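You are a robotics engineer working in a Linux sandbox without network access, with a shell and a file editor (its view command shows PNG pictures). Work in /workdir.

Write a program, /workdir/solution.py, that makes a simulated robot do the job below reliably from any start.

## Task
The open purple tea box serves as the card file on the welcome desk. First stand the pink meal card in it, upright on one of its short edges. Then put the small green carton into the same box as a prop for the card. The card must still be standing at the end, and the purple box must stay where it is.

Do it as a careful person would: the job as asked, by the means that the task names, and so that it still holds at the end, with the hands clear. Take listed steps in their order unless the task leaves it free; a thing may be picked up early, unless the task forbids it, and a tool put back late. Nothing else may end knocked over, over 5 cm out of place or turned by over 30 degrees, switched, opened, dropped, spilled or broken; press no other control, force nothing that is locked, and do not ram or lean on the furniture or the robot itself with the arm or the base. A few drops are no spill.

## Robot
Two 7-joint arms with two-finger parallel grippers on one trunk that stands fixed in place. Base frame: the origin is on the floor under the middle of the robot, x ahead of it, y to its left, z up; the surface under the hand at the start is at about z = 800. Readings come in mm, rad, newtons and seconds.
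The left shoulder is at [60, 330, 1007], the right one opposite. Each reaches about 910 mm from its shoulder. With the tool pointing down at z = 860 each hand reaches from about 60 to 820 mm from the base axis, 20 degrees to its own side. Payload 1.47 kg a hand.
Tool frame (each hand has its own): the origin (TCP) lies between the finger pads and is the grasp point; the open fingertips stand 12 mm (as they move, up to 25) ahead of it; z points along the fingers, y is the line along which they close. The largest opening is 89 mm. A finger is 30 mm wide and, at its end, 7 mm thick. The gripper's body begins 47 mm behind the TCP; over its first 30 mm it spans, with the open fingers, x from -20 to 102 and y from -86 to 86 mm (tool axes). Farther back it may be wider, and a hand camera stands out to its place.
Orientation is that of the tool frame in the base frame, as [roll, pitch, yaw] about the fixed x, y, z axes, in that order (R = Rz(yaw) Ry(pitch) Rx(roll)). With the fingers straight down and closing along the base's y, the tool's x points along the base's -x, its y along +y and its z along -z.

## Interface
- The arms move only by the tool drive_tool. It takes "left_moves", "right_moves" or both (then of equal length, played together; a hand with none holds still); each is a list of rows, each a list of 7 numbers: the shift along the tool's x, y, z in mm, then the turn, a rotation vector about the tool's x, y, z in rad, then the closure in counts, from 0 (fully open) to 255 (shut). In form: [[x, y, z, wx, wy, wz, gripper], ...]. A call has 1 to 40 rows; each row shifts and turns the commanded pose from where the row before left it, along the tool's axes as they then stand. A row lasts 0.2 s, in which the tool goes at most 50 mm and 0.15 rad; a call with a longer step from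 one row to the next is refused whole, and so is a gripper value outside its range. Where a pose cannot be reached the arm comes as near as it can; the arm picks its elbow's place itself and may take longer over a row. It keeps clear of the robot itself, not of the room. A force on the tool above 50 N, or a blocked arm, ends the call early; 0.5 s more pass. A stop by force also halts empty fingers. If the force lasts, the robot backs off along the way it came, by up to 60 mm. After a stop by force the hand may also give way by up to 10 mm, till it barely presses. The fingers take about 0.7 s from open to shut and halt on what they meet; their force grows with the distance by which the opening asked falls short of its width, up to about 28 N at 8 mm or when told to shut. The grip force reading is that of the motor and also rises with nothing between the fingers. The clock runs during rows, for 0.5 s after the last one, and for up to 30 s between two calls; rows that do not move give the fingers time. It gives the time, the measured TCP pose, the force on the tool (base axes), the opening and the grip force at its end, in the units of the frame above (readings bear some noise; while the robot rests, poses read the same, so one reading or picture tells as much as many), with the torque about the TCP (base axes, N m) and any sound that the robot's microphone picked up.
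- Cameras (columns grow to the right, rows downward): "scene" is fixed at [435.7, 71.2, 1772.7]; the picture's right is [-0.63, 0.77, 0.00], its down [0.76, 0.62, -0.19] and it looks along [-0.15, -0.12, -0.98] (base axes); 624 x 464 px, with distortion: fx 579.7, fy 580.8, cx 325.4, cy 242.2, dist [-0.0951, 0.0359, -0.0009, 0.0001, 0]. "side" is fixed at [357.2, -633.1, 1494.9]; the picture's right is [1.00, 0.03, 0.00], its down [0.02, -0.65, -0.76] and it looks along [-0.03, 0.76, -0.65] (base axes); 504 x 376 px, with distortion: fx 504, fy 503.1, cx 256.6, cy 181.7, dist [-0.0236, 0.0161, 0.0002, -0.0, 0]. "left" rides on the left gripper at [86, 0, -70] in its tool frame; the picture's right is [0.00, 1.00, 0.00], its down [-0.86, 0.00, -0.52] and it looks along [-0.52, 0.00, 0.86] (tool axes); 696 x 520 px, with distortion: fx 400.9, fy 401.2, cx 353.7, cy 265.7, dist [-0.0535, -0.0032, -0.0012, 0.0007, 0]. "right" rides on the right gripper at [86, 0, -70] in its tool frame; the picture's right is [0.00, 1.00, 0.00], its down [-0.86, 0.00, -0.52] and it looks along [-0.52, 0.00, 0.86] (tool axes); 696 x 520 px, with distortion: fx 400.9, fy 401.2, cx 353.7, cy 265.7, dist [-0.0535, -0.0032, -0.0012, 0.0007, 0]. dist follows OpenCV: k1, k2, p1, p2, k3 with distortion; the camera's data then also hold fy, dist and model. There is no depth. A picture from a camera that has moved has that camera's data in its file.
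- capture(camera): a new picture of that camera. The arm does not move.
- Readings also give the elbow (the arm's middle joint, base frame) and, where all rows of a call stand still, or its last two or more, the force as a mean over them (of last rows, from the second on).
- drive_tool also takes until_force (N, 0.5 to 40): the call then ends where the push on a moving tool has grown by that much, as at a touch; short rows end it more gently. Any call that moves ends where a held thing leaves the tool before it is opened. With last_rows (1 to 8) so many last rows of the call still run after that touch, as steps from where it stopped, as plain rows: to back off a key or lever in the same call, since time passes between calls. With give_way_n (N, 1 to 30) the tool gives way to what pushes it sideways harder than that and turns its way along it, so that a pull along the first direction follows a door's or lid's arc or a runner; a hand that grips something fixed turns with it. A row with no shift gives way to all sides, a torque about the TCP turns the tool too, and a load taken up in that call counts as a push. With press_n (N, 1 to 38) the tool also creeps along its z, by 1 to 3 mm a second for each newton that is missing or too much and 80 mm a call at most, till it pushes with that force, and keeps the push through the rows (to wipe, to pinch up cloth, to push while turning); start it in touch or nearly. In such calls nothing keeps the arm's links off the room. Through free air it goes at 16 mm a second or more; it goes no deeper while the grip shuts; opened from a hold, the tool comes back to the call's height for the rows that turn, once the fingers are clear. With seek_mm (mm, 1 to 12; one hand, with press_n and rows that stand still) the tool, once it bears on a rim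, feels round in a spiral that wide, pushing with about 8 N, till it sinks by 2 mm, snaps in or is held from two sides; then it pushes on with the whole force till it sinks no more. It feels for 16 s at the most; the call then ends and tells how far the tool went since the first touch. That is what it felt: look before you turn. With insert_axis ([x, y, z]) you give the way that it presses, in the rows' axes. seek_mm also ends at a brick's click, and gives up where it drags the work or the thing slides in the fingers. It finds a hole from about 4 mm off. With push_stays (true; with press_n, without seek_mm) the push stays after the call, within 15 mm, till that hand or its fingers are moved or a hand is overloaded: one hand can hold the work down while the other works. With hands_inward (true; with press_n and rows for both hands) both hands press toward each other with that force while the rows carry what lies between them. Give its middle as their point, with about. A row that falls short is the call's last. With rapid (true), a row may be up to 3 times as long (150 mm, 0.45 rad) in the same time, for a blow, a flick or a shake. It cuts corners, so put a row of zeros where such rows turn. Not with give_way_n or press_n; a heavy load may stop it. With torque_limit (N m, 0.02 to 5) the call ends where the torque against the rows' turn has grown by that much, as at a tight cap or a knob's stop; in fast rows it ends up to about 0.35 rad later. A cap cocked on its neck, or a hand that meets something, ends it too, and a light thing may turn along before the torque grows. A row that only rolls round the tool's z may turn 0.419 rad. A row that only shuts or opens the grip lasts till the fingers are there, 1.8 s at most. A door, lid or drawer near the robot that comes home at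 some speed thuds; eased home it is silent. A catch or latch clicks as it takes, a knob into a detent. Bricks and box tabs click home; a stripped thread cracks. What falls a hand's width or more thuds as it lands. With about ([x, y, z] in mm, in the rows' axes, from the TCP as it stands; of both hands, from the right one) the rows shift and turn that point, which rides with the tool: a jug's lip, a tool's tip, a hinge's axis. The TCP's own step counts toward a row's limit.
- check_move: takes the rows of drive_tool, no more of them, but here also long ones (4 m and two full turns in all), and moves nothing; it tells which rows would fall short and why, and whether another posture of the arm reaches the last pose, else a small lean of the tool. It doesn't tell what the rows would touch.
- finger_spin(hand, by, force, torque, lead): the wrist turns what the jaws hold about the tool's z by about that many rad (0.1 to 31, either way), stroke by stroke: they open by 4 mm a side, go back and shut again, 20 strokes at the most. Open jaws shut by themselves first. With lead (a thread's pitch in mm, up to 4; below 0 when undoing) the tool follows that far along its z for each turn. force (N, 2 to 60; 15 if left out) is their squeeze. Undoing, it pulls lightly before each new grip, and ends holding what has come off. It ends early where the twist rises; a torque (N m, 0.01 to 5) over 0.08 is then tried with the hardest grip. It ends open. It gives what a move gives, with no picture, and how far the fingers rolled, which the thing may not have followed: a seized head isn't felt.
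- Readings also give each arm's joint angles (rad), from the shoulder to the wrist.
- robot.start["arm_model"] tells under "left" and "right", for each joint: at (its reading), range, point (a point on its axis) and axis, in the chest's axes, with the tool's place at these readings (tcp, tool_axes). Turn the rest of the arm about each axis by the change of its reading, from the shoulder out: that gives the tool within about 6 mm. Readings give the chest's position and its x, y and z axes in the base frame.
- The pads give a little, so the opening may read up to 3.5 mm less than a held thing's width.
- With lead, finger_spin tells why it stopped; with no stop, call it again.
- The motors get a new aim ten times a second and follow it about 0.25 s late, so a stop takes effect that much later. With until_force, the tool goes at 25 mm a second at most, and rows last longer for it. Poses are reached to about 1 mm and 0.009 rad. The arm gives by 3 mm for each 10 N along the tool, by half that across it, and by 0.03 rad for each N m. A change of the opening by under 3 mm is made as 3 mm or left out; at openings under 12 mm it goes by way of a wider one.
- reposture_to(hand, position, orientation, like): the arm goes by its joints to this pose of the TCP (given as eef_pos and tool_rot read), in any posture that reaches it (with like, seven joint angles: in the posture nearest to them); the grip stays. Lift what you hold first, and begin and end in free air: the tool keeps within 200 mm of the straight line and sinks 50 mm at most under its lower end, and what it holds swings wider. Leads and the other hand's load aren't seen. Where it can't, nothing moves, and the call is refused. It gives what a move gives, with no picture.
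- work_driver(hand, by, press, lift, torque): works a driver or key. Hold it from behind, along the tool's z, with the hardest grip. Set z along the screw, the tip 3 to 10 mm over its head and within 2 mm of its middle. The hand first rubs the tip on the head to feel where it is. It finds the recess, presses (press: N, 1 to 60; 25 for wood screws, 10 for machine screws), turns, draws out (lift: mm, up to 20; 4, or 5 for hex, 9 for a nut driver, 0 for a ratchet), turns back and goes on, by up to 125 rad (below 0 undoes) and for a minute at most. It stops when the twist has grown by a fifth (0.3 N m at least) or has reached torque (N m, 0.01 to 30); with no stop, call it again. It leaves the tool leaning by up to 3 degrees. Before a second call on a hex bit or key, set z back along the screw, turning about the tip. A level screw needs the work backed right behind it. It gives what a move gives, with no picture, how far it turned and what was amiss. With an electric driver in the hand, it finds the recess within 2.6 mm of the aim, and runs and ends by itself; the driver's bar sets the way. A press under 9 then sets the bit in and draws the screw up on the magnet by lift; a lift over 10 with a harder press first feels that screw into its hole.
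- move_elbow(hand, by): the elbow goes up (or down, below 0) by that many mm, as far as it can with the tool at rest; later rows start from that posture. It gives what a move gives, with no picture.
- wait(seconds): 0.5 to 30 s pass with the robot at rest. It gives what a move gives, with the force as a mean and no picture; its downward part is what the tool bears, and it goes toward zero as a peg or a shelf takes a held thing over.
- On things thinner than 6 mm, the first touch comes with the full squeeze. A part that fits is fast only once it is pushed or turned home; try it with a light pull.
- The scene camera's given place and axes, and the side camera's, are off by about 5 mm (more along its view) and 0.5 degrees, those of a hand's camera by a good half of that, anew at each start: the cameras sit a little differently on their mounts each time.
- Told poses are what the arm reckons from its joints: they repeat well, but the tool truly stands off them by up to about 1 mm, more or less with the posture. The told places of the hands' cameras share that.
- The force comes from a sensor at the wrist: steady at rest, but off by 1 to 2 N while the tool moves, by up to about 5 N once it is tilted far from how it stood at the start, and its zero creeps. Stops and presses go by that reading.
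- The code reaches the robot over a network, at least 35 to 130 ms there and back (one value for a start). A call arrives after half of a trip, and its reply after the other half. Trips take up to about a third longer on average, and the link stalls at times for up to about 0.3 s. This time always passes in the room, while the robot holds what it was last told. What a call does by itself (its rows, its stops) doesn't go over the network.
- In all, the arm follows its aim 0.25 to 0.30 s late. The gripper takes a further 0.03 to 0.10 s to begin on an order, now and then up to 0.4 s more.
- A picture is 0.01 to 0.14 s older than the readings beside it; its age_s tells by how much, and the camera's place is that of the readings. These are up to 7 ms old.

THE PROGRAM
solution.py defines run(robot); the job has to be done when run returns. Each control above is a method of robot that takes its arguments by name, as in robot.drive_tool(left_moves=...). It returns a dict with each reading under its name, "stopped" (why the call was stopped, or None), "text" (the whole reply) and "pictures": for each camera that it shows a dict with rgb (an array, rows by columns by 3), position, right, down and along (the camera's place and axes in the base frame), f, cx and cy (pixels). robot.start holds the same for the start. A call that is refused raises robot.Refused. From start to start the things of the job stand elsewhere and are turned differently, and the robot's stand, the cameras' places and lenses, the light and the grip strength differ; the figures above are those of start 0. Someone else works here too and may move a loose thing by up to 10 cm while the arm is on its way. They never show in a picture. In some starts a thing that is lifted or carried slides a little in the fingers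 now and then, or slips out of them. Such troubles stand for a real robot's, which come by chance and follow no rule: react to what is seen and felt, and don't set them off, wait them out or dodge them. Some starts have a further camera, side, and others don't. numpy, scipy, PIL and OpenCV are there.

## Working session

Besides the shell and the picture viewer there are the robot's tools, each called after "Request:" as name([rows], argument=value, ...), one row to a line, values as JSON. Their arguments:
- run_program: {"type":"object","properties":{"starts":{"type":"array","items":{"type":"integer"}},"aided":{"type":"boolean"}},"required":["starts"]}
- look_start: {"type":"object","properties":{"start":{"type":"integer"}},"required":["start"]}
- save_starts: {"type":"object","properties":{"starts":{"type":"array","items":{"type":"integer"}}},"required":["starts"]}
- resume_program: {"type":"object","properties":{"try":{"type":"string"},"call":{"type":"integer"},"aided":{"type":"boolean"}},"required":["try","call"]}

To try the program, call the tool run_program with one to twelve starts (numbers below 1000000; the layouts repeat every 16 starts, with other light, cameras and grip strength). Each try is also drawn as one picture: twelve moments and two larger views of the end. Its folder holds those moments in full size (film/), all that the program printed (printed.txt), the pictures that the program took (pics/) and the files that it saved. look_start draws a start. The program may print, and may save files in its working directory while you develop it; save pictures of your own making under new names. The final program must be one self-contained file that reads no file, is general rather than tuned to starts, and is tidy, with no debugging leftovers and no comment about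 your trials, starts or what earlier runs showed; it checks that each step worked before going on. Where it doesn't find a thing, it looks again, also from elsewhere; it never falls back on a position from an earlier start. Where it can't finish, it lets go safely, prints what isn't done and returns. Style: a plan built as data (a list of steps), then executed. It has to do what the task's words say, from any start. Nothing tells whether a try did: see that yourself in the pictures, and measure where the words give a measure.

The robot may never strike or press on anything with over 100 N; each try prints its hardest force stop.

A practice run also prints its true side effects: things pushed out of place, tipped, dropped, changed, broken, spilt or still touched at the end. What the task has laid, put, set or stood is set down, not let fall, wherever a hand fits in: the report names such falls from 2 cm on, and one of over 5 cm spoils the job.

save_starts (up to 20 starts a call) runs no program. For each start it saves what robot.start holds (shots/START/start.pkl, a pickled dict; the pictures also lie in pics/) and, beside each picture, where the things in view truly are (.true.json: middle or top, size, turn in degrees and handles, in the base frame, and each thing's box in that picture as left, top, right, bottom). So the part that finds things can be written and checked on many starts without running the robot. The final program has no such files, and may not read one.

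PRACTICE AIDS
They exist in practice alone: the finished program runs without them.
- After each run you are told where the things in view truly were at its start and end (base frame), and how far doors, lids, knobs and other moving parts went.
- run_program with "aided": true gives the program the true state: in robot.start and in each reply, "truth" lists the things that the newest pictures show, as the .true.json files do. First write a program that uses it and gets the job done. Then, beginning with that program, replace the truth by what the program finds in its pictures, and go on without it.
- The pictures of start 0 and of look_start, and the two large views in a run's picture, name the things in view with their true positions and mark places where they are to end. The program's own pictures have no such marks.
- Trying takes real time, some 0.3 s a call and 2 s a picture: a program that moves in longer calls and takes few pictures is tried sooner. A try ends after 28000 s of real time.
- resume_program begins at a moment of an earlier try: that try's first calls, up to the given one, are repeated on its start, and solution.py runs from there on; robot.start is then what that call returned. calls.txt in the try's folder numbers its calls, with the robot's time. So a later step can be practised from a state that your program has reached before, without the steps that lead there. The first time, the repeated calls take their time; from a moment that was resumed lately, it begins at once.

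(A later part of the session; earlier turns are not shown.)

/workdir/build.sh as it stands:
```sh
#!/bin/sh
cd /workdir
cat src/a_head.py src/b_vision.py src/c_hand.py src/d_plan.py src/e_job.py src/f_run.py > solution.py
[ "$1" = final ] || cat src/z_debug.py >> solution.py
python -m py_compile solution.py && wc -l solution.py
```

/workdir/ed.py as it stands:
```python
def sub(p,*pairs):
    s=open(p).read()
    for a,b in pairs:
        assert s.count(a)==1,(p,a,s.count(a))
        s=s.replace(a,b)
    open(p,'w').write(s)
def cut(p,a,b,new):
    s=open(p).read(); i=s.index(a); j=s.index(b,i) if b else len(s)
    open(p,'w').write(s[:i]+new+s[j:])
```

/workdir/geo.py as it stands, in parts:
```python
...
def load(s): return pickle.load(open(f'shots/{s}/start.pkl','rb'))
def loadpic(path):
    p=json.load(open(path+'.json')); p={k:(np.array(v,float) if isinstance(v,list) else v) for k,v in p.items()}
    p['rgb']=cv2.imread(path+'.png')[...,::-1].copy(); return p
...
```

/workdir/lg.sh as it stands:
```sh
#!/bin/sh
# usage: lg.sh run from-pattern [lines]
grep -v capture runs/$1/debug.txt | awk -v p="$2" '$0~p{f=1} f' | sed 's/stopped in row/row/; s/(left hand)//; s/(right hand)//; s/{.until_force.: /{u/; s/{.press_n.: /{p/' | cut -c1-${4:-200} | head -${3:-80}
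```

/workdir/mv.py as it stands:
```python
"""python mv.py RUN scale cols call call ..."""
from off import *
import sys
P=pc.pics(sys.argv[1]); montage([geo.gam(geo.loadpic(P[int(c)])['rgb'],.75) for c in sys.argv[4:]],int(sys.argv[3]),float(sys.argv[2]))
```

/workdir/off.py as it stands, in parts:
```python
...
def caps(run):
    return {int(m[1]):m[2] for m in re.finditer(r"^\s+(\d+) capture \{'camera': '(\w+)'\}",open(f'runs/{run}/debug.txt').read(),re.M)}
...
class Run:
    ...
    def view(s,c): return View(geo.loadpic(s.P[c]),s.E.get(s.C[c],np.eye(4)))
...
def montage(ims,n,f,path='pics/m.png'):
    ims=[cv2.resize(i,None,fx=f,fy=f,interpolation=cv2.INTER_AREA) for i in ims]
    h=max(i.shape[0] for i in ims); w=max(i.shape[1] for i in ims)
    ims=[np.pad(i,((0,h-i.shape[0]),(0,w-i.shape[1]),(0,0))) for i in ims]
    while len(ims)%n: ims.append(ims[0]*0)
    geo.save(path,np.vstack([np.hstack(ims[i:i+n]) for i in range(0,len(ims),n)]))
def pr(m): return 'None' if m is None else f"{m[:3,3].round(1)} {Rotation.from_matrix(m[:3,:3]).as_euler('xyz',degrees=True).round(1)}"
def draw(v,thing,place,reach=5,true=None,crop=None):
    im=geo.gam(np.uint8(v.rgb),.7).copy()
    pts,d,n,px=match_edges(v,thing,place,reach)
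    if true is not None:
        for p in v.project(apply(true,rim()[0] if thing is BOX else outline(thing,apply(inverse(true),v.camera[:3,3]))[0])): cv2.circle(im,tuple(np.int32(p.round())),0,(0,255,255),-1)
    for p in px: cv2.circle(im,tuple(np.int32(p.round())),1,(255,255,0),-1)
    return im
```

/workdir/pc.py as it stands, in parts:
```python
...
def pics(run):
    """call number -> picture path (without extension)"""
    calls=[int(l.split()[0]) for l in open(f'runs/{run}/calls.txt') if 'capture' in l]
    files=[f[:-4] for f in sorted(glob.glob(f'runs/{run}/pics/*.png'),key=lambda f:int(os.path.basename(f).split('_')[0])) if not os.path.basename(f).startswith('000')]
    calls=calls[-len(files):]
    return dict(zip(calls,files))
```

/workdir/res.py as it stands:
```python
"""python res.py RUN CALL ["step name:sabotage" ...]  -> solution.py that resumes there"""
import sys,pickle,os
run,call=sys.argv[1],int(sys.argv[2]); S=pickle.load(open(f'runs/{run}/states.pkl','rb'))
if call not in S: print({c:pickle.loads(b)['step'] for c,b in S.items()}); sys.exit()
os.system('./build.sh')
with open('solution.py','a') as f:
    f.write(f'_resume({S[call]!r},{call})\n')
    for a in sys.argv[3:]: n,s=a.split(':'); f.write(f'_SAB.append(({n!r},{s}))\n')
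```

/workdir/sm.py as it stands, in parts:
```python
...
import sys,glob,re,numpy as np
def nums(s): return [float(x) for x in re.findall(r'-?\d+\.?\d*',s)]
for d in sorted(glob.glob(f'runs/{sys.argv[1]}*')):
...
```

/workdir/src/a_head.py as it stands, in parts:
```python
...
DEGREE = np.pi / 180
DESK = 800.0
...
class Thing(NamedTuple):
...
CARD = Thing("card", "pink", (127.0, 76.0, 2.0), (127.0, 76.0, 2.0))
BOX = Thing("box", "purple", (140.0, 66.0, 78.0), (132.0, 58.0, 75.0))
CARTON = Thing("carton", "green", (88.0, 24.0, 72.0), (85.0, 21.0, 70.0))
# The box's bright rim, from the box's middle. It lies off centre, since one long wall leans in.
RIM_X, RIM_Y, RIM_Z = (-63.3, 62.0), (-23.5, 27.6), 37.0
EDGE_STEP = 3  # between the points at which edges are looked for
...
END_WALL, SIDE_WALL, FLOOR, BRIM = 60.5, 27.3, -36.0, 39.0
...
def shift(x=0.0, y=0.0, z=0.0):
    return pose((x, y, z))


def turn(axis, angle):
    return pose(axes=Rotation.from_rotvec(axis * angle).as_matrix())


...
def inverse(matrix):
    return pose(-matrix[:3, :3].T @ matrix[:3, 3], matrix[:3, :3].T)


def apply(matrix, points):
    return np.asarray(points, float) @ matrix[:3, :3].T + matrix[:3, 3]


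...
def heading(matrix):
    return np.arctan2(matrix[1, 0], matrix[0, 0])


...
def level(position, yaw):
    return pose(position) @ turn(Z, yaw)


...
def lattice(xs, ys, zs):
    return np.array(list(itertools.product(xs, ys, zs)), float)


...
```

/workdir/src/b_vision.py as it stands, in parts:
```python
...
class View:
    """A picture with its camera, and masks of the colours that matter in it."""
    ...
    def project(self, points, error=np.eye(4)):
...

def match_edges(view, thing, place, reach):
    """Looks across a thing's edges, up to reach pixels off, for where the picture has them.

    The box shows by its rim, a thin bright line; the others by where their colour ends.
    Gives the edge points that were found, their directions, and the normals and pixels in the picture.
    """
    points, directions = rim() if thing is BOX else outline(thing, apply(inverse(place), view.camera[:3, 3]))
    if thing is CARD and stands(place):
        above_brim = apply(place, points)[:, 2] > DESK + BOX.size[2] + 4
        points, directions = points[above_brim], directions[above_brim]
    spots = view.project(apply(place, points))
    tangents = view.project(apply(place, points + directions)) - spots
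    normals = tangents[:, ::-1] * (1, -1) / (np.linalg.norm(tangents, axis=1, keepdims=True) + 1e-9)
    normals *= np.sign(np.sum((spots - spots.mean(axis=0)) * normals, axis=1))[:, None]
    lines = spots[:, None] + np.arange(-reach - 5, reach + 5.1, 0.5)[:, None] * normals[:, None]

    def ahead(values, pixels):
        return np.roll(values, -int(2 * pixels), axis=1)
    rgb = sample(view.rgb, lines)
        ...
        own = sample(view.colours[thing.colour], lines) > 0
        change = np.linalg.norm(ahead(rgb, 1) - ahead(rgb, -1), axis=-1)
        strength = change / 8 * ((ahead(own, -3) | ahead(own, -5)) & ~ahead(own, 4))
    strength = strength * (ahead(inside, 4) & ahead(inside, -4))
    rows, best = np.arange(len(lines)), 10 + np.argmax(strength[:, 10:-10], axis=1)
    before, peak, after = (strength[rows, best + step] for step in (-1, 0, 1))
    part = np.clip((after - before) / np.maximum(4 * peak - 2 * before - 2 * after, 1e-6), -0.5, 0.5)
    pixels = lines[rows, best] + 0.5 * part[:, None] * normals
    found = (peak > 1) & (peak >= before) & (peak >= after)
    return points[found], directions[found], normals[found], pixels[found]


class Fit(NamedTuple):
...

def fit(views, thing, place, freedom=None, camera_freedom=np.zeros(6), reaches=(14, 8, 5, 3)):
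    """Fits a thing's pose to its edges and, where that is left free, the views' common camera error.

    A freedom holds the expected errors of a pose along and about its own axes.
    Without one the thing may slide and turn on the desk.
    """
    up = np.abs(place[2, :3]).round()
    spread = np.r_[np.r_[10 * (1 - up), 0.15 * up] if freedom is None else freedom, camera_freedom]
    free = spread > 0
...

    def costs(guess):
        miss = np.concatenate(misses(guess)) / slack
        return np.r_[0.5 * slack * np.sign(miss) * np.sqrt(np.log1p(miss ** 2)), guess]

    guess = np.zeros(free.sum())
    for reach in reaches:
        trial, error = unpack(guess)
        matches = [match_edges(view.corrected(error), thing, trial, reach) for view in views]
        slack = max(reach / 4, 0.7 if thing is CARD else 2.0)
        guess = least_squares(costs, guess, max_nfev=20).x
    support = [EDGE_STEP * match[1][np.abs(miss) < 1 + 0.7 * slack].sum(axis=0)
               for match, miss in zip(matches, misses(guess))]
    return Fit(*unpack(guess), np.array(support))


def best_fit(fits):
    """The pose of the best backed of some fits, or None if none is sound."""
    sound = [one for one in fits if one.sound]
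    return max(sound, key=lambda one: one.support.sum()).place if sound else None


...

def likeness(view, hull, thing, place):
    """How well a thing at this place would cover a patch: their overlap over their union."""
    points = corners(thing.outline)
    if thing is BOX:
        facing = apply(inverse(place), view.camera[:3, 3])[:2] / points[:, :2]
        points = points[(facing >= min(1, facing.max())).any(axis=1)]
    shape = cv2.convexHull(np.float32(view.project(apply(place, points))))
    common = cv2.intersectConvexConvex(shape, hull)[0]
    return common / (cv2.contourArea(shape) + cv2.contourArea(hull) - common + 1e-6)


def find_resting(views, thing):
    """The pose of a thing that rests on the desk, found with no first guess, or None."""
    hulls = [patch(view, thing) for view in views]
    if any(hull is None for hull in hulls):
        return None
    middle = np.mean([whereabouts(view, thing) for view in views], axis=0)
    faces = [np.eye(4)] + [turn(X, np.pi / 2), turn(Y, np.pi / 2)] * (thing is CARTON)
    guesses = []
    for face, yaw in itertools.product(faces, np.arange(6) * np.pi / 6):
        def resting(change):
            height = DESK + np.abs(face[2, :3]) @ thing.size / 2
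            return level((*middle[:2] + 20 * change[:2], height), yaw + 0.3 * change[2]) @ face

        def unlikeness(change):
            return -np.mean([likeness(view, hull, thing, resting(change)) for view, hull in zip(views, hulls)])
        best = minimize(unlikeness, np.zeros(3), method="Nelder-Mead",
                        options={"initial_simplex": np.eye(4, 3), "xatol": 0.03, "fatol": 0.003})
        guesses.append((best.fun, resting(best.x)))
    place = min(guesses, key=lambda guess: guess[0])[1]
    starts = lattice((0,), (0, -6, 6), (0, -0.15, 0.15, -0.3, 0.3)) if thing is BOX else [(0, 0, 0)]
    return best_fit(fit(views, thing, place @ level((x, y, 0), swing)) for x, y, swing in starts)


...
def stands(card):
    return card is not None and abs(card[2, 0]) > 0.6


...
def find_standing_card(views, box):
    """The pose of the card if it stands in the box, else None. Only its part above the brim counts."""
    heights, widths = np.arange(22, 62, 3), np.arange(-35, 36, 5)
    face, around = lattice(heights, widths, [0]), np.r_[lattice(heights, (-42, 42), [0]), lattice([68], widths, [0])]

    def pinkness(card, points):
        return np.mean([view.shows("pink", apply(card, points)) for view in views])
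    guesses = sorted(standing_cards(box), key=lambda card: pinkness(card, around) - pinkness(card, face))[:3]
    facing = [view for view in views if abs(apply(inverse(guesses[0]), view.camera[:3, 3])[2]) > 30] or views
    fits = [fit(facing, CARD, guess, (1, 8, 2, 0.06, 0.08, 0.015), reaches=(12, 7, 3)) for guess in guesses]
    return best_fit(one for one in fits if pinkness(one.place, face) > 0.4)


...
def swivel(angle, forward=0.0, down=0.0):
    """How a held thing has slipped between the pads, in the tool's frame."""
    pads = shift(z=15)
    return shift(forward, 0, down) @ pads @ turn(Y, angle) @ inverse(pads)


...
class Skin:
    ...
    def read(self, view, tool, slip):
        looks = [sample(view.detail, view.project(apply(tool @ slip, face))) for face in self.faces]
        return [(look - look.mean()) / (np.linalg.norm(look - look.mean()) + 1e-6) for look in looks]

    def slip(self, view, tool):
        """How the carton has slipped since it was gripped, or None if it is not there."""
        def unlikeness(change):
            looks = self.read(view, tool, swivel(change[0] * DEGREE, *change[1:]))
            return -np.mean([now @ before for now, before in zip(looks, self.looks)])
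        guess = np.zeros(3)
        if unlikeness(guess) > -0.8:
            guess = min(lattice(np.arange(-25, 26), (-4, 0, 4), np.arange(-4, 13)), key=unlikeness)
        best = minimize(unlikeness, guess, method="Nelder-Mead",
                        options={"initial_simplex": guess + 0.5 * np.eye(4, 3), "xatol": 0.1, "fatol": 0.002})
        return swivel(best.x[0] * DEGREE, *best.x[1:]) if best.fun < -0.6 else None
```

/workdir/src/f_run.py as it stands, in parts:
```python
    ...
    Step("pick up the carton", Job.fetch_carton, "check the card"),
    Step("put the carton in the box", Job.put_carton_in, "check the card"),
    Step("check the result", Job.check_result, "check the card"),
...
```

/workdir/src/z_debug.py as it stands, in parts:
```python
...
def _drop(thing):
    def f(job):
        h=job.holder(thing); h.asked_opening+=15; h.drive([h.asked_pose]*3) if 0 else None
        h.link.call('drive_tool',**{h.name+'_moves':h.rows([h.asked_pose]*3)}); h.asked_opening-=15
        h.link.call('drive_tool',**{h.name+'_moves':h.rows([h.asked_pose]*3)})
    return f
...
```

View /workdir/runs/029_start6/film/11_370s.png

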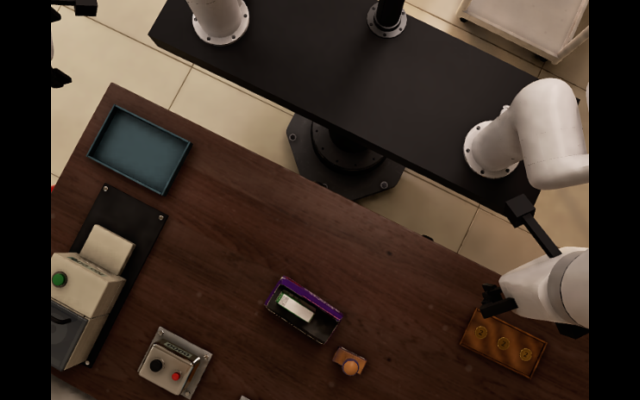

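```bash
cd /workdir && for d in runs/02[179]_*; do echo -n "${d:5}: "; grep -E "fit (box|carton)" $d/debug.txt | python3 -c "
import sys,re
o=[]
for l in sys.stdin:
    s=eval(l[l.index('[['):l.index(']]')+2]); o.append(l.split()[1][0]+'|'.join(','.join(str(int(x)) for x in (v if 'carton' in l else v[:2])) for v in s))
print(' '.join(o))"; done; cat > t6.py <<'E'
from off import *
import pickle
S=pickle.loads(pickle.load(open('runs/027_start6/states.pkl','rb'))[159]); P=pc.pics('029_start6')
box=level((529,119,839),-96*DEGREE); ims=[]
for c in [c for c in P if 319<c<=325]:
    v=View(geo.loadpic(P[c]),S['hands'][0][0]); ims.append(draw(v,BOX,box,4,box)[80:400,130:560])
montage(ims,2,1.6)
E
python t6.py
```

```text
021_start1: b168,27 b207,48 b171,36|96,42 c156,15,0 b156,48 b138,42 b177,45|48,39
021_start2: b207,69 b201,54 b114,75|63,69 c153,15,0 b87,63|75,57 c144,15,0 b144,45 b126,45 b81,69|84,42
021_start4: b213,48 b162,39 b99,45|57,42 c156,15,0 b90,42|60,51 c156,15,0 b102,60|51,39 c153,15,0 b129,45 b114,48 b108,51|87,42
021_start5: b210,72 b195,51 b3,57|153,42 c150,15,0 b27,69|135,48 c153,15,0 b162,45 b138,48 b96,69|93,48
027_start6: b207,51 b219,51 b87,63|75,63 c156,15,0 b138,39 b126,45 b141,60|36,54
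027_start7: b216,63 b180,66 b153,57|153,42 c156,15,0 b126,60 b66,45 b159,39|156,48
027_start8: b183,39 b222,66 b126,42|129,54 c156,15,0 b162,36 b111,42 b144,39|135,48
027_start9: b204,42 b168,66 b177,42|108,45 c156,15,0 b126,54 b93,42 b153,36|174,42
029_start6: b21,69|132,78 b222,48 b84,69|57,51 c153,0,0 b162,57|9,57 c144,15,0 b141,42 b129,42 b87,54|42,45
```

View /workdir/pics/m.png

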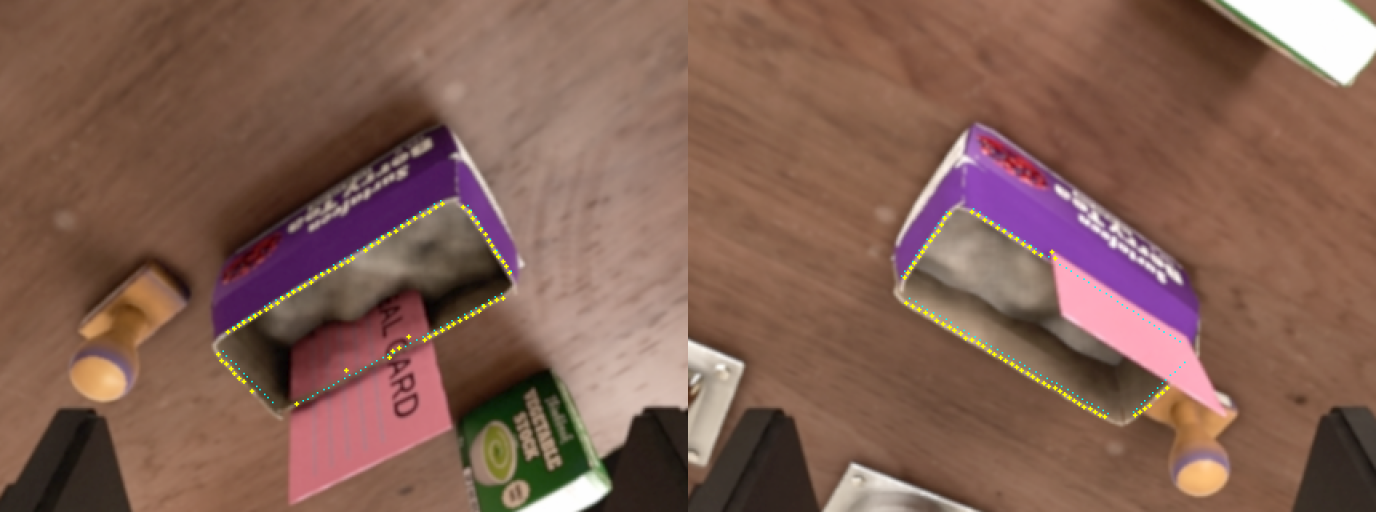

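```bash
cd /workdir && cat > t7.py <<'E'
from off import *
import glob
obs=[]
for d in sorted(glob.glob('runs/021*')+glob.glob('runs/027*')+['runs/019_start0']):
    run=d[5:]; R=Run(run); L=open(d+'/debug.txt').read().split('\n'); last=[]; carton=False
    for l in L:
        m=re.match(r"\s+(\d+) capture \{'camera': '(left|right)'",l)
        if m: last.append(int(m[1]))
        if l.startswith('STEP'): step=l; last=[]
        if ('confirm box' in l or 'locate box' in l) and 'put the carton' not in step:
            n=[float(x) for x in re.findall(r'-?\d+\.?\d*',l[l.index('TRUE'):])]
            box=level(n[:3],n[3]*DEGREE)
            for c in last[-2:]:
                v=R.view(c); obs.append((run,v,box,match_edges(v,BOX,box,6)))
            last=[]
print(len(obs))
runs=sorted({o[0] for o in obs})
def res(p,raw=False):
    out=[]
    for run,v,box,(pts,d,n,px) in obs:
        k=runs.index(run); b=box@level((*p[12+3*k:14+3*k],0),p[14+3*k]*DEGREE); q=pts.copy()
        e=np.where(d[:,0]>0,np.where(pts[:,1]<0,0,1),np.where(pts[:,0]<0,2,3))
        run_=np.where(e<2,pts[:,0]/54,pts[:,1]/20)
        q[np.arange(len(q)),np.where(e<2,1,0)]+=p[e]+USE*p[8+e]*run_; q[:,2]+=p[4+e]
        r=np.sum((v.project(apply(b,q))-px)*n,1); out.append((r,e,run_) if raw else r)
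    return out if raw else np.r_[np.concatenate(out),p[12:]*10]
for USE in (0,1):
    p=least_squares(res,np.zeros(12+3*len(runs)),loss='soft_l1').x
    print('offs',p[:4],'z',p[4:8],'skew',p[8:12],'median',np.median(abs(res(p*0))).round(2),np.median(abs(res(p))).round(2), 'p85',np.percentile(abs(res(p*0)),85).round(2),np.percentile(abs(res(p)),85).round(2))
r,e,u=[np.concatenate(x) for x in zip(*res(p,True))]
for k in range(4): print(k,[np.median(r[(e==k)&(abs(u-c)<.2)]).round(1) for c in (-.8,-.4,0,.4,.8)],np.percentile(abs(r[e==k]),80).round(1))
E
python t7.py
```

```text
90
offs [ 0.2  0.4 -0.1  0.3] z [2.8 3.7 3.4 3.4] skew [-97.5  55.4  34.9  78.6] median 1.59 0.45 p85 3.12 1.12
offs [ 0.2  0.4 -0.1  0.4] z [2.8 3.7 3.4 3.3] skew [-0.4  0.2  0.2 -0.5] median 1.59 0.39 p85 3.12 1.02
0 [np.float64(0.4), np.float64(-0.3), np.float64(-0.3), np.float64(-0.1), np.float64(0.3)] 1.0
1 [np.float64(0.0), np.float64(-0.3), np.float64(-0.0), np.float64(0.1), np.float64(-0.1)] 0.9
2 [np.float64(-0.1), np.float64(0.1), np.float64(0.1), np.float64(0.0), np.float64(-0.1)] 0.6
3 [np.float64(0.1), np.float64(-0.1), np.float64(-0.1), np.float64(-0.1), np.float64(0.1)] 0.7
```

```bash
cd /workdir && python - <<'E'
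from ed import *
sub('src/a_head.py',('(-63.3, 62.0), (-23.5, 27.6), 37.0','(-63.4, 62.3), (-23.3, 28.0), 40.3'))
sub('src/b_vision.py',('''            return -np.mean([now @ before for now, before in zip(looks, self.looks)])
''','''            return 0.01 * np.linalg.norm(change) - np.mean([now @ before for now, before in zip(looks, self.looks)])
'''),('if best.fun < -0.6 else','if best.fun < -0.5 else'))
E
cat > t8.py <<'E'
from off import *
import glob,off
obs=[];boxes=[]
for d in sorted(glob.glob('runs/021*')+glob.glob('runs/027*')+['runs/019_start0']):
    run=d[5:]; R=Run(run); L=open(d+'/debug.txt').read().split('\n'); last=[]
    for l in L:
        m=re.match(r"\s+(\d+) capture \{'camera': '(left|right)'",l)
        if m: last.append(int(m[1]))
        if l.startswith('STEP'): step=l; last=[]
        k=l.split()[:2]
        if len(k)>1 and k[0] in('confirm','locate') and k[1] in('carton','box'):
            n=[float(x) for x in re.findall(r'-?\d+\.?\d*',l[l.index('TRUE'):])]
            pl=level(n[:3],n[3]*DEGREE); vs=[R.view(c) for c in last[-(1 if k==['confirm','carton'] else 2):]]
            (obs if k[1]=='carton' else boxes).append((run,k[0],vs,pl,step)); last=[]
E=[]
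for run,k,vs,pl,step in boxes:
    f=fit(vs,BOX,pl,(10,10,0,0,0,0) if 'put the' in step else None,reaches=(12,7,4)); d=inverse(pl)@f.place
    E.append((*d[:2,3],heading(d)/DEGREE,f.support.sum(1).min()))
E=np.array(E); print('box mean',E.mean(0),'sd',E.std(0).round(2),'max',abs(E).max(0),'min support',E[:,3].min())
for size in ((85,21,70),(86,22,71),(87,22,70),(88,22,72),(87,23,72)):
    C=Thing('carton','green',CARTON.size,size); off.CARTON=C; E={'locate':[],'confirm':[]}
    for run,k,vs,pl,step in obs:
        f=fit(vs,C,pl,reaches=(12,7,4)); d=inverse(pl)@f.place; s=np.sign(apply(inverse(pl),vs[-1].camera[:3,3])[0])
        E[k].append((d[0,3]*s,d[1,3],heading(d)/DEGREE,f.support.sum(1).min()))
    print(size,*[(k,np.mean(e,0).round(1),np.std(e,0).round(1)) for k,e in E.items()])
E
python t8.py
```

```text
box mean [  0.    0.1  -0.1 220.5] sd [ 0.6  0.4  0.3 43.2] max [  1.8   1.3   1.  297. ] min support 132.0
(85, 21, 70) ('locate', array([  0. ,   0.1,  -0.3, 158.3]), array([ 0.6,  0.4,  0.8, 34.2])) ('confirm', array([  1.4,   0.4,  -0.4, 168.2]), array([0.6, 0.6, 0.3, 3. ]))
(86, 22, 71) ('locate', array([  0.3,   0.2,  -0.3, 149.2]), array([ 0.4,  0.5,  0.8, 34.1])) ('confirm', array([  2.5,   0.4,  -0.3, 153. ]), array([ 0.5,  0.5,  0.3, 17.3]))
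(87, 22, 70) ('locate', array([  0.3,   0.2,  -0.4, 145.9]), array([ 0.5,  0.4,  0.6, 33.9])) ('confirm', array([  2.4,   0.4,  -0.4, 158.5]), array([ 0.5,  0.5,  0.3, 14.6]))
(88, 22, 72) ('locate', array([  0.7,   0.3,  -0.6, 134. ]), array([ 0.9,  0.6,  0.8, 28.9])) ('confirm', array([  4.1,   0.4,  -0.4, 155.5]), array([ 0.5,  0.5,  0.3, 10.7]))
(87, 23, 72) ('locate', array([  0.6,   0.3,  -0.7, 122.2]), array([ 0.9,  0.8,  1.2, 33.2])) ('confirm', array([  3.7,   0.4,  -0.4, 153.7]), array([0.6, 0.6, 0.4, 9.5]))
```

```bash
cd /workdir && python res.py 027_start8 1 && python - <<'E'
import pickle,os
S=pickle.load(open('runs/027_start8/states.pkl','rb')); c=[c for c,b in S.items() if pickle.loads(b)['step']=='stand the card in the box'][0]; print(c)
os.system(f'python res.py 027_start8 {c} "stand the card in the box:_drop(CARD)" "put the carton in the box:_drop(CARTON)"')
E
```

```text
{0: 'clear the view', 6: 'calibrate the right camera', 26: 'find the carton', 36: 'calibrate the left camera', 56: "find the desk's edge", 61: 'find the box', 72: 'bring the card within grasp', 124: 'pick up the card', 142: 'stand the card in the box', 152: 'check the card', 160: 'pick up the carton', 180: 'put the carton in the box', 192: 'check the result', 200: 'take the hands away'}
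1564 solution.py
142
```

Request:
resume_program(try="027_start8", call=142, aided=true)

```text
start 8: the program ran to its end; ended at 498 s after 432 calls; force stops 0; side effects: none; picture: runs/030_start8/film.png
truly, at the start (base frame, mm): meal card middle [287.0, 40.0, 801.0], turned 98.0 degrees; tea box top [429.0, 12.0, 803.0], turned -22.0 degrees; stock cube box middle [319.0, -116.0, 836.0], turned 33.0 degrees; tea box middle [429.0, 12.0, 839.0], turned -22.0 degrees; ticket tray middle [350.0, -283.0, 810.0], turned -90.0 degrees; rubber stamp middle [530.0, 277.0, 839.0], turned -90.0 degrees; sanitiser pump middle [714.0, 90.0, 964.0], slid to -0.0 (shut 0.0, open 13.0); guest counter count button middle [690.0, -128.0, 863.0], slid to -0.0 (shut 0.0, open 4.0); guest counter reset button middle [690.0, -86.0, 863.0], slid to -0.0 (shut 0.0, open 4.0); coin middle [370.0, 400.0, 805.0], turned 90.0 degrees
truly, at the end (base frame, mm): meal card middle [385.0, 69.0, 862.0], turned -95.0 degrees; tea box top [429.0, 12.0, 803.0], turned -22.0 degrees; stock cube box middle [319.0, -116.0, 836.0], turned 33.0 degrees; tea box middle [429.0, 12.0, 839.0], turned -22.0 degrees; coin middle [370.0, 400.0, 805.0], turned 90.0 degrees; ticket tray middle [350.0, -283.0, 810.0], turned -90.0 degrees; coin middle [370.0, 450.0, 805.0], turned 90.0 degrees; coin dish middle [370.0, 450.0, 804.0], turned -90.0 degrees; coin middle [370.0, 500.0, 805.0], turned 90.0 degrees; rubber stamp middle [530.0, 277.0, 839.0], turned -90.0 degrees; meal ticket printer print button middle [628.0, -355.0, 888.0], slid to -0.0 (shut 0.0, open 4.0); meal ticket printer lid middle [716.0, -330.0, 892.0], turned to -0.0 degrees (shut 0.0, open 100.0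)
truly, parts that move: sanitiser pump slides from 0 (shut) to 13 (open) mm: -0 at the start, -0 to -0 on the way, -0 at the end; guest counter count button slides from 0 (shut) to 4 (open) mm: -0 at the start, -0 to -0 on the way, -0 at the end; guest counter reset button slides from 0 (shut) to 4 (open) mm: -0 at the start, -0 to -0 on the way, -0 at the end; meal ticket printer lid turns from 0 (shut) to 100 (open) degrees: -0 at the start, -0 to -0 on the way, -0 at the end; top welcome desk drawer slides from 0 (shut) to 468 (open) mm: 0 at the start, 0 to 0 on the way, 0 at the end; meal ticket printer print button slides from 0 (shut) to 4 (open) mm: -0 at the start, -0 to -0 on the way, -0 at the end
stand the card in the box: the card has slipped out of the left hand
stand the card in the box: the card has slipped out of the left hand
bring the card within grasp: the card does not come into view
bring the card within grasp: the card cannot be made out
bring the card within grasp: the card cannot be made out
bring the card within grasp: the card does not come into view
bring the card within grasp: the card does not come into view
bring the card within grasp: the card cannot be made out
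bring the card within grasp: the card does not come into view
bring the card within grasp: the card cannot be made out
Not done: bring the card within grasp; pick up the card; stand the card in the box; check the card; pick up the carton; put the carton in the box; check the result; take the hands away
```

```bash
cd /workdir && python sm.py 030
```

```text
030_start8 
   SABOTAGE 
   TROUBLE the card has slipped out of the left hand 
   insp None (435,183,3) [l 54mm 31d c1.4] (388,187,35) [l 125mm 0d c1.8] (263,172,35) <227 stopped in row 8 (left hand): the held thing left the tool> 
   TROUBLE the card has slipped out of the left hand 
   insp None 
   TROUBLE the card does not come into view 
   insp None 
   TROUBLE the card cannot be made out 
   insp None 
   TROUBLE the card cannot be made out 
   insp None 
   TROUBLE the card does not come into view 
   insp None 
   TROUBLE the card does not come into view 
   insp None 
   TROUBLE the card cannot be made out 
   insp None 
   TROUBLE the card does not come into view 
   insp None 
   TROUBLE the card cannot be made out
```

```bash
cd /workdir && ./lg.sh 030_start8 "STEP pick up the card" 44 165 | grep -v "fit "; python mv.py 030_start8 .7 3 $(grep capture runs/030_start8/debug.txt | awk '$1>227{print $1}' | head -6)
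```

```text
STEP pick up the card call 207 real 392
    209 l 8  t 200.0 [263.5, 171.3, 1004.4] w 36.3 F [-0.6, -0.1, 0.4] el 1252 
    211 l 1  t 200.8 [263.6, 171.4, 970.4] w 36.3 F [-0.4, 0.3, 0.4] el 1253 
    213 l 16  t 204.6 [184.0, 115.8, 886.7] w 36.3 F [-0.4, 0.8, 0.2] el 1277 
  confirm card [264.9 172.9 801. ] [ 0.   0.  35.2] TRUE [263.0, 172.0, 801.0] -145.0 tilt 0 (0.0s)
    216 l 4  t 206.1 [184.2, 116.3, 809.2] w 36.3 F [-0.7, 0.2, 0.0] el 1231 
    217 l 7 {u4} t 208.2 [216.3, 138.4, 809.5] w 36.3 F [-0.6, 0.7, 0.4] el 1242 
    218 l 4  t 209.6 [216.5, 138.7, 824.6] w 16.3 F [-0.7, 0.8, -0.1] el 1253 
    219 l 2  t 210.9 [216.5, 138.6, 824.6] w 2.3 F [-0.7, 0.8, 0.0] el 1253 
    221 l 6  t 212.7 [260.7, 138.6, 871.1] w 2.3 F [-0.6, 0.2, 0.1] el 1282 
    223 l 4  t 214.1 [260.9, 138.4, 970.1] w 2.3 F [-0.3, 0.1, 0.2] el 1303 
    225 l 16  t 217.9 [320.7, 211.2, 1055.2] w 2.3 F [-0.5, 0.3, 0.3] el 1269 
STEP stand the card in the box call 225 real 439
  best_seat left [21.8  3.1  1.   3.1] (0.6s)
    227 l 8  t 220.6 [408.7, 21.0, 1027.8] w 0.0 F [-0.6, 0.6, 0.1] el 1301 row 8 : the held thing left the tool
TROUBLE the card has slipped out of the left hand
STEP bring the card within grasp call 227 real 447
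    229 l 17  t 224.6 [442.2, -51.0, 1039.5] w 88.8 F [-0.9, -0.3, -0.3] el 1282 
    232 l 10  t 227.3 [374.1, -22.6, 1039.0] w 88.8 F [-0.3, 0.0, 0.0] el 1301 
  confirm box [428.8  12.1 839. ] [  0.    0.  -22.2] TRUE [429.0, 12.0, 839.0] -22.0 tilt 0 (0.0s)
  inspect_box None inside False TRUE [385.0, 69.0, 862.0] -95.0 tilt 79 carton TRUE [319.0, -116.0, 836.0] 33.0 tilt 0 (14.9s)
  best_seat left [21.8  3.1  1.   3.1] (0.7s)
  best_seat right [21.8  3.1  1.   3.1] (0.6s)
  search card [314.3 186.  801. ] (4.2s)
    237 l 6  t 231.0 [300.5, 179.3, 1024.0] w 88.8 F [-0.6, 0.4, 0.7] el 1265 
    240 l 5  t 233.6 [421.4, 30.8, 1025.4] w 88.8 F [-0.2, 0.2, 0.2] el 1302 
    243 l 2  t 235.4 [389.7, 82.5, 1024.9] w 88.8 F [-0.2, 0.3, 0.5] el 1304 
    246 l 13  t 238.7 [418.8, 60.8, 1024.3] w 88.8 F [-0.5, 0.1, -0.1] el 1304 
  search card [314.1 186.3 801. ] (1.9s)
    251 l 9  t 241.6 [328.7, 186.6, 1024.6] w 88.8 F [-0.7, 0.2, 0.4] el 1278 
    254 l 9  t 244.8 [393.7, 14.1, 1025.7] w 88.8 F [-0.5, 0.1, 0.2] el 1303 
    257 l 9  t 247.3 [370.5, 112.5, 1024.7] w 88.8 F [-0.9, 0.4, 0.6] el 1301 
    260 l 9  t 249.8 [362.7, 38.9, 1025.4] w 88.8 F [-0.2, 0.3, 0.1] el 1305 
TROUBLE the card does not come into view
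STEP bring the card within grasp call 261 real 511
    263 l 4  t 251.3 [443.7, -51.4, 1039.9] w 88.8 F [-0.1, 0.2, 0.3] el 1282 
    266 l 10  t 254.2 [374.7, -22.6, 1039.5] w 88.8 F [-0.4, 0.1, 0.3] el 1301 
```

View /workdir/pics/m.png

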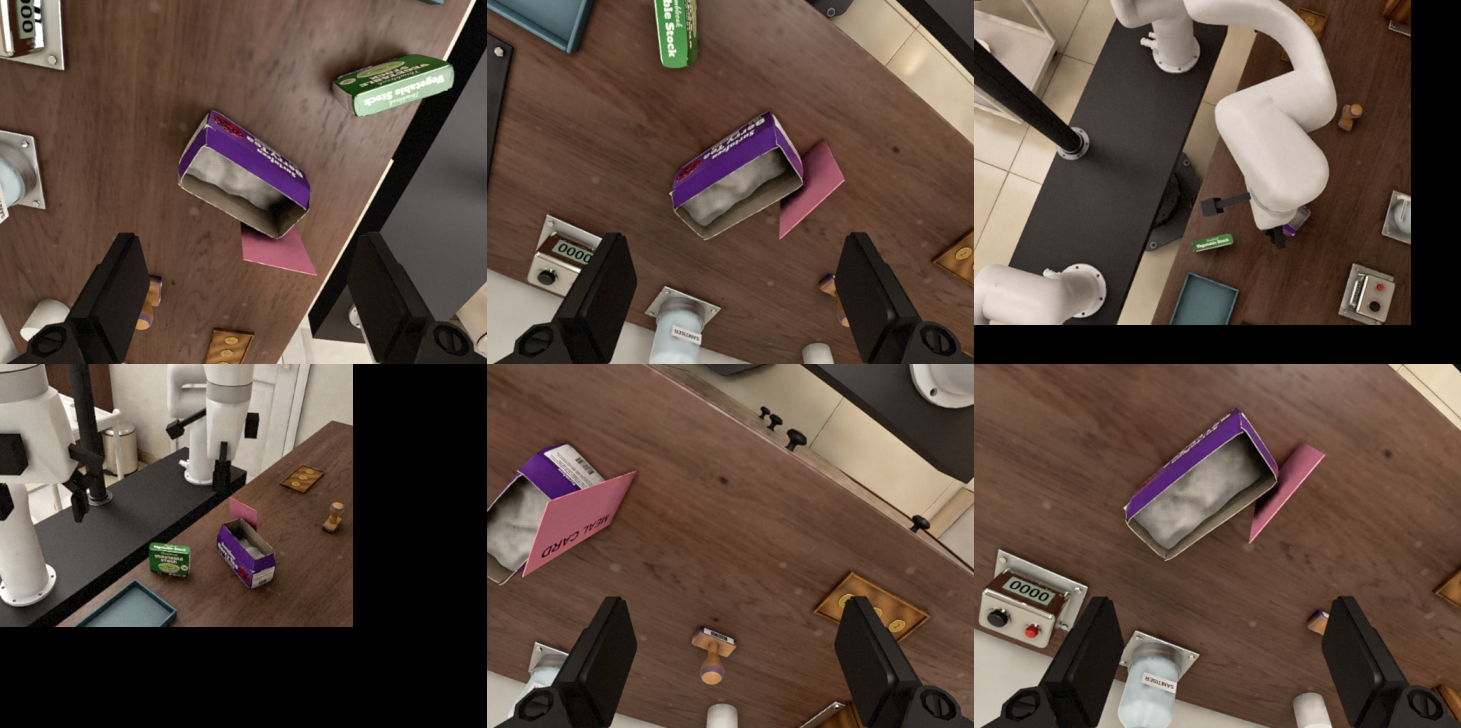

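```bash
cd /workdir && python - <<'E'
from ed import *
sub('src/b_vision.py',
('def match_edges(view, thing, place, reach):','def match_edges(view, thing, place, reach, above):'),
('''    """Looks across a thing's edges, up to reach pixels off, for where the picture has them.
''','''    """Looks across those of a thing's edges that lie above a height, up to reach pixels off, for where they show.
'''),
('''    if thing is CARD and stands(place):
        above_brim = apply(place, points)[:, 2] > DESK + BOX.size[2] + 4
        points, directions = points[above_brim], directions[above_brim]
''',''),
('''    found = (peak > 1) & (peak >= before) & (peak >= after)
''','''    found = (peak > 1) & (peak >= before) & (peak >= after) & (apply(place, points)[:, 2] > above)
'''),
('reaches=(14, 8, 5, 3)):','reaches=(14, 8, 5, 3), above=0.0):'),
('thing, trial, reach) for view','thing, trial, reach, above) for view'),
('''    fits = [fit(facing, CARD, guess, (1, 8, 2, 0.06, 0.08, 0.015), reaches=(12, 7, 3)) for guess in guesses]
    return best_fit(one for one in fits if pinkness(one.place, face) > 0.4)
''','''    freedom, brim = (1, 8, 2, 0.06, 0.08, 0.015), box[2, 3] + BRIM
    fits = [fit(facing, CARD, guess, freedom, reaches=(12, 7, 3), above=brim + 4) for guess in guesses]
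    return best_fit(one for one in fits if pinkness(one.place, face) > 0.4)
'''),
('''def likeness(view, hull, thing, place):
    """How well a thing at this place would cover a patch: their overlap over their union."""
''','''def likeness(view, hull, thing, place, hidden=0.0):
    """How well a thing at this place would cover a patch: their overlap over their union.

    Of what the thing covers beyond the patch, a share may be put down to its being hidden.
    """
'''),
('''    return common / (cv2.contourArea(shape) + cv2.contourArea(hull) - common + 1e-6)
''','''    return common / (cv2.contourArea(hull) + (1 - hidden) * (cv2.contourArea(shape) - common) + 1e-6)


def descend(cost, guess, step, tolerance):
    """The least cost near a guess, and where it lies."""
    simplex = guess + step * np.eye(len(guess) + 1, len(guess))
    best = minimize(cost, guess, method="Nelder-Mead",
                    options={"initial_simplex": simplex, "xatol": tolerance, "fatol": 0.002})
    return best.fun, best.x


def leaning_cards(views, hulls, middle):
    """Likely poses of a card that touches the desk and leans on something."""
    def leaning(change):
        place = turn(Z, change[2]) @ turn(Y, change[3]) @ turn(Z, change[4])
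        return shift(*middle[:2] + 60 * change[:2], DESK + np.abs(place[2, :3]) @ CARD.size / 2) @ place

    def unlikeness(change):
        return -np.mean([likeness(view, hull, CARD, leaning(change), 0.7) for view, hull in zip(views, hulls)])
    starts = lattice(np.arange(8) * np.pi / 4, (0.5, 1.2), (0, 0.7, np.pi / 2, -0.7))
    guesses = sorted((descend(unlikeness, np.r_[0, 0, start], 0.3, 0.02) for start in starts), key=lambda one: one[0])
    return [leaning(change) for _, change in guesses[:12]]
'''),
('''        best = minimize(unlikeness, np.zeros(3), method="Nelder-Mead",
                        options={"initial_simplex": np.eye(4, 3), "xatol": 0.03, "fatol": 0.003})
        guesses.append((best.fun, resting(best.x)))
''','''        cost, change = descend(unlikeness, np.zeros(3), 1.0, 0.03)
        guesses.append((cost, resting(change)))
'''),
('''    return best_fit(fit(views, thing, place @ level((x, y, 0), swing)) for x, y, swing in starts)
''','''    fits = [fit(views, thing, place @ level((x, y, 0), swing)) for x, y, swing in starts]
    if thing is CARD and len(views) > 1 and fits[0].support.sum(axis=1).min() < 250:
        fits += [fit(views, CARD, guess, (4, 4, 4, 0.06, 0.06, 0.06)) for guess in leaning_cards(views, hulls, middle)]
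    return best_fit(fits)
'''),
('''        best = minimize(unlikeness, guess, method="Nelder-Mead",
                        options={"initial_simplex": guess + 0.5 * np.eye(4, 3), "xatol": 0.1, "fatol": 0.002})
        return swivel(best.x[0] * DEGREE, *best.x[1:]) if best.fun < -0.5 else None
''','''        cost, change = descend(unlikeness, guess, 0.5, 0.1)
        return swivel(change[0] * DEGREE, *change[1:]) if cost < -0.5 else None
'''))
s=open('off.py').read().replace('match_edges(v,thing,place,reach)','match_edges(v,thing,place,reach,0)'); open('off.py','w').write(s)
E
cat > t9.py <<'E'
from off import *
import pickle,off,glob
def go(run,E,pairs):
    P=pc.pics(run); C=caps(run)
    for a,b in pairs:
        vs=[View(geo.loadpic(P[c]),E[C[c]]) for c in (a,b)]; t=time.time(); F=[]
        def bf(fs): F.extend(fs); return _b(fs)
        off.best_fit=bf; r=find_resting(vs,CARD)
        print(a,b,pr(r),r is not None and np.degrees(np.arccos(abs(r[2,2]))).round(),[int(f.support.sum()) for f in F],F and max(F,key=lambda f:f.support.sum()).support.sum(1),round(time.time()-t,1))
_b=best_fit
if __name__=='__main__':
    S=pickle.loads(pickle.load(open('runs/027_start8/states.pkl','rb'))[142]); E=dict(left=S['hands'][0][0],right=S['hands'][1][0])
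    C=caps('030_start8'); cs=[c for c in C if c>227 and C[c]=='left'][:26]
    go('030_start8',E,zip(cs[::2],cs[1::2]))
    m=[]
    for d in sorted(glob.glob('runs/02[17]*')):
        R=Run(d[5:]); last=[]
        for l in open(d+'/debug.txt'):
            k=re.match(r"\s+(\d+) capture \{'camera': '(left|right)'",l)
            if k: last.append(int(k[1]))
            if 'locate card' in l:
                n=[float(x) for x in re.findall(r'-?\d+\.?\d*',l)]
                m.append(int(fit([R.view(c) for c in last[-2:]],CARD,level(n[:3],n[5]*DEGREE)).support.sum(1).min()))
    print(m)
E
python t9.py
```

```text
230 233 [384.9  69.7 861.4] [178.6  78.5  84. ] 78.0 [144, 462, 462, 459, 459, 462, 462, 459, 459, 195, 201, 192, 198] [213. 249.] 2.2
238 241 [384.6  69.1 860.2] [177.5  79.4  82.4] 79.0 [84, 546, 528, 543, 546, 543, 546, 531, 549, 546, 210, 228, 228] [342. 207.] 2.2
244 247 [385.9  69.7 857.4] [169.8  79.   74.6] 79.0 [102, 528, 516, 420, 309, 456, 444, 270, 279, 456, 417, 234, 411] [318. 210.] 2.5
252 255 [384.8  68.8 861.1] [179.  -79.  -94.1] 79.0 [168, 594, 594, 594, 597, 594, 597, 594, 594, 597, 594, 591, 594] [369. 228.] 1.9
258 261 [384.8  69.  860.8] [-179.5   78.9   85.9] 79.0 [78, 606, 609, 606, 606, 603, 603, 606, 609, 606, 609, 609, 204] [375. 234.] 2.1
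264 267 [384.8  70.  861.4] [ 0.2 78.3 85.5] 78.0 [129, 468, 471, 471, 471, 471, 465, 471, 477, 372, 195, 195, 213] [216. 261.] 2.1
272 275 [384.6  69.4 859.9] [178.2  79.3  83.2] 79.0 [84, 576, 570, 564, 576, 561, 576, 576, 552, 567, 234, 222, 231] [345. 231.] 2.1
278 281 [385.3  70.3 856.3] [-5.6 79.  79.2] 79.0 [96, 534, 531, 519, 417, 432, 429, 255, 276, 309, 321, 312, 315] [330. 204.] 2.4
286 289 [384.8  68.8 861. ] [178.7 -78.9 -93.9] 79.0 [165, 594, 591, 588, 591, 588, 594, 594, 597, 591, 588, 597, 591] [369. 228.] 1.9
292 295 [385.2  69.4 858.6] [ 0.  79.  85.4] 79.0 [42, 528, 516, 522, 516, 528, 243, 267, 498, 198, 288, 234, 225] [156. 372.] 2.4
298 303 [384.9  68.9 861.3] [-179.6   78.9   85.2] 79.0 [108, 417, 417, 420, 417, 420, 417, 414, 423, 417, 72, 138, 132] [243. 180.] 2.1
306 309 [384.7  69.7 859.4] [-1.1 79.2 83.9] 79.0 [225, 591, 591, 594, 222, 222, 231, 222, 213, 213, 189, 195, 171] [234. 360.] 2.4
312 315 [384.   69.2 863. ] [ 6.4 77.7 91.3] 78.0 [132, 435, 435, 438, 435, 444, 432, 432, 249, 135, 150, 159, 174] [228. 216.] 2.2
[378, 378, 375, 378, 378, 372, 378, 378, 375, 378, 378, 378, 378, 372, 378, 378, 378, 375, 372, 204, 204, 309, 372, 378, 372, 378, 372, 378, 378, 375]
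```

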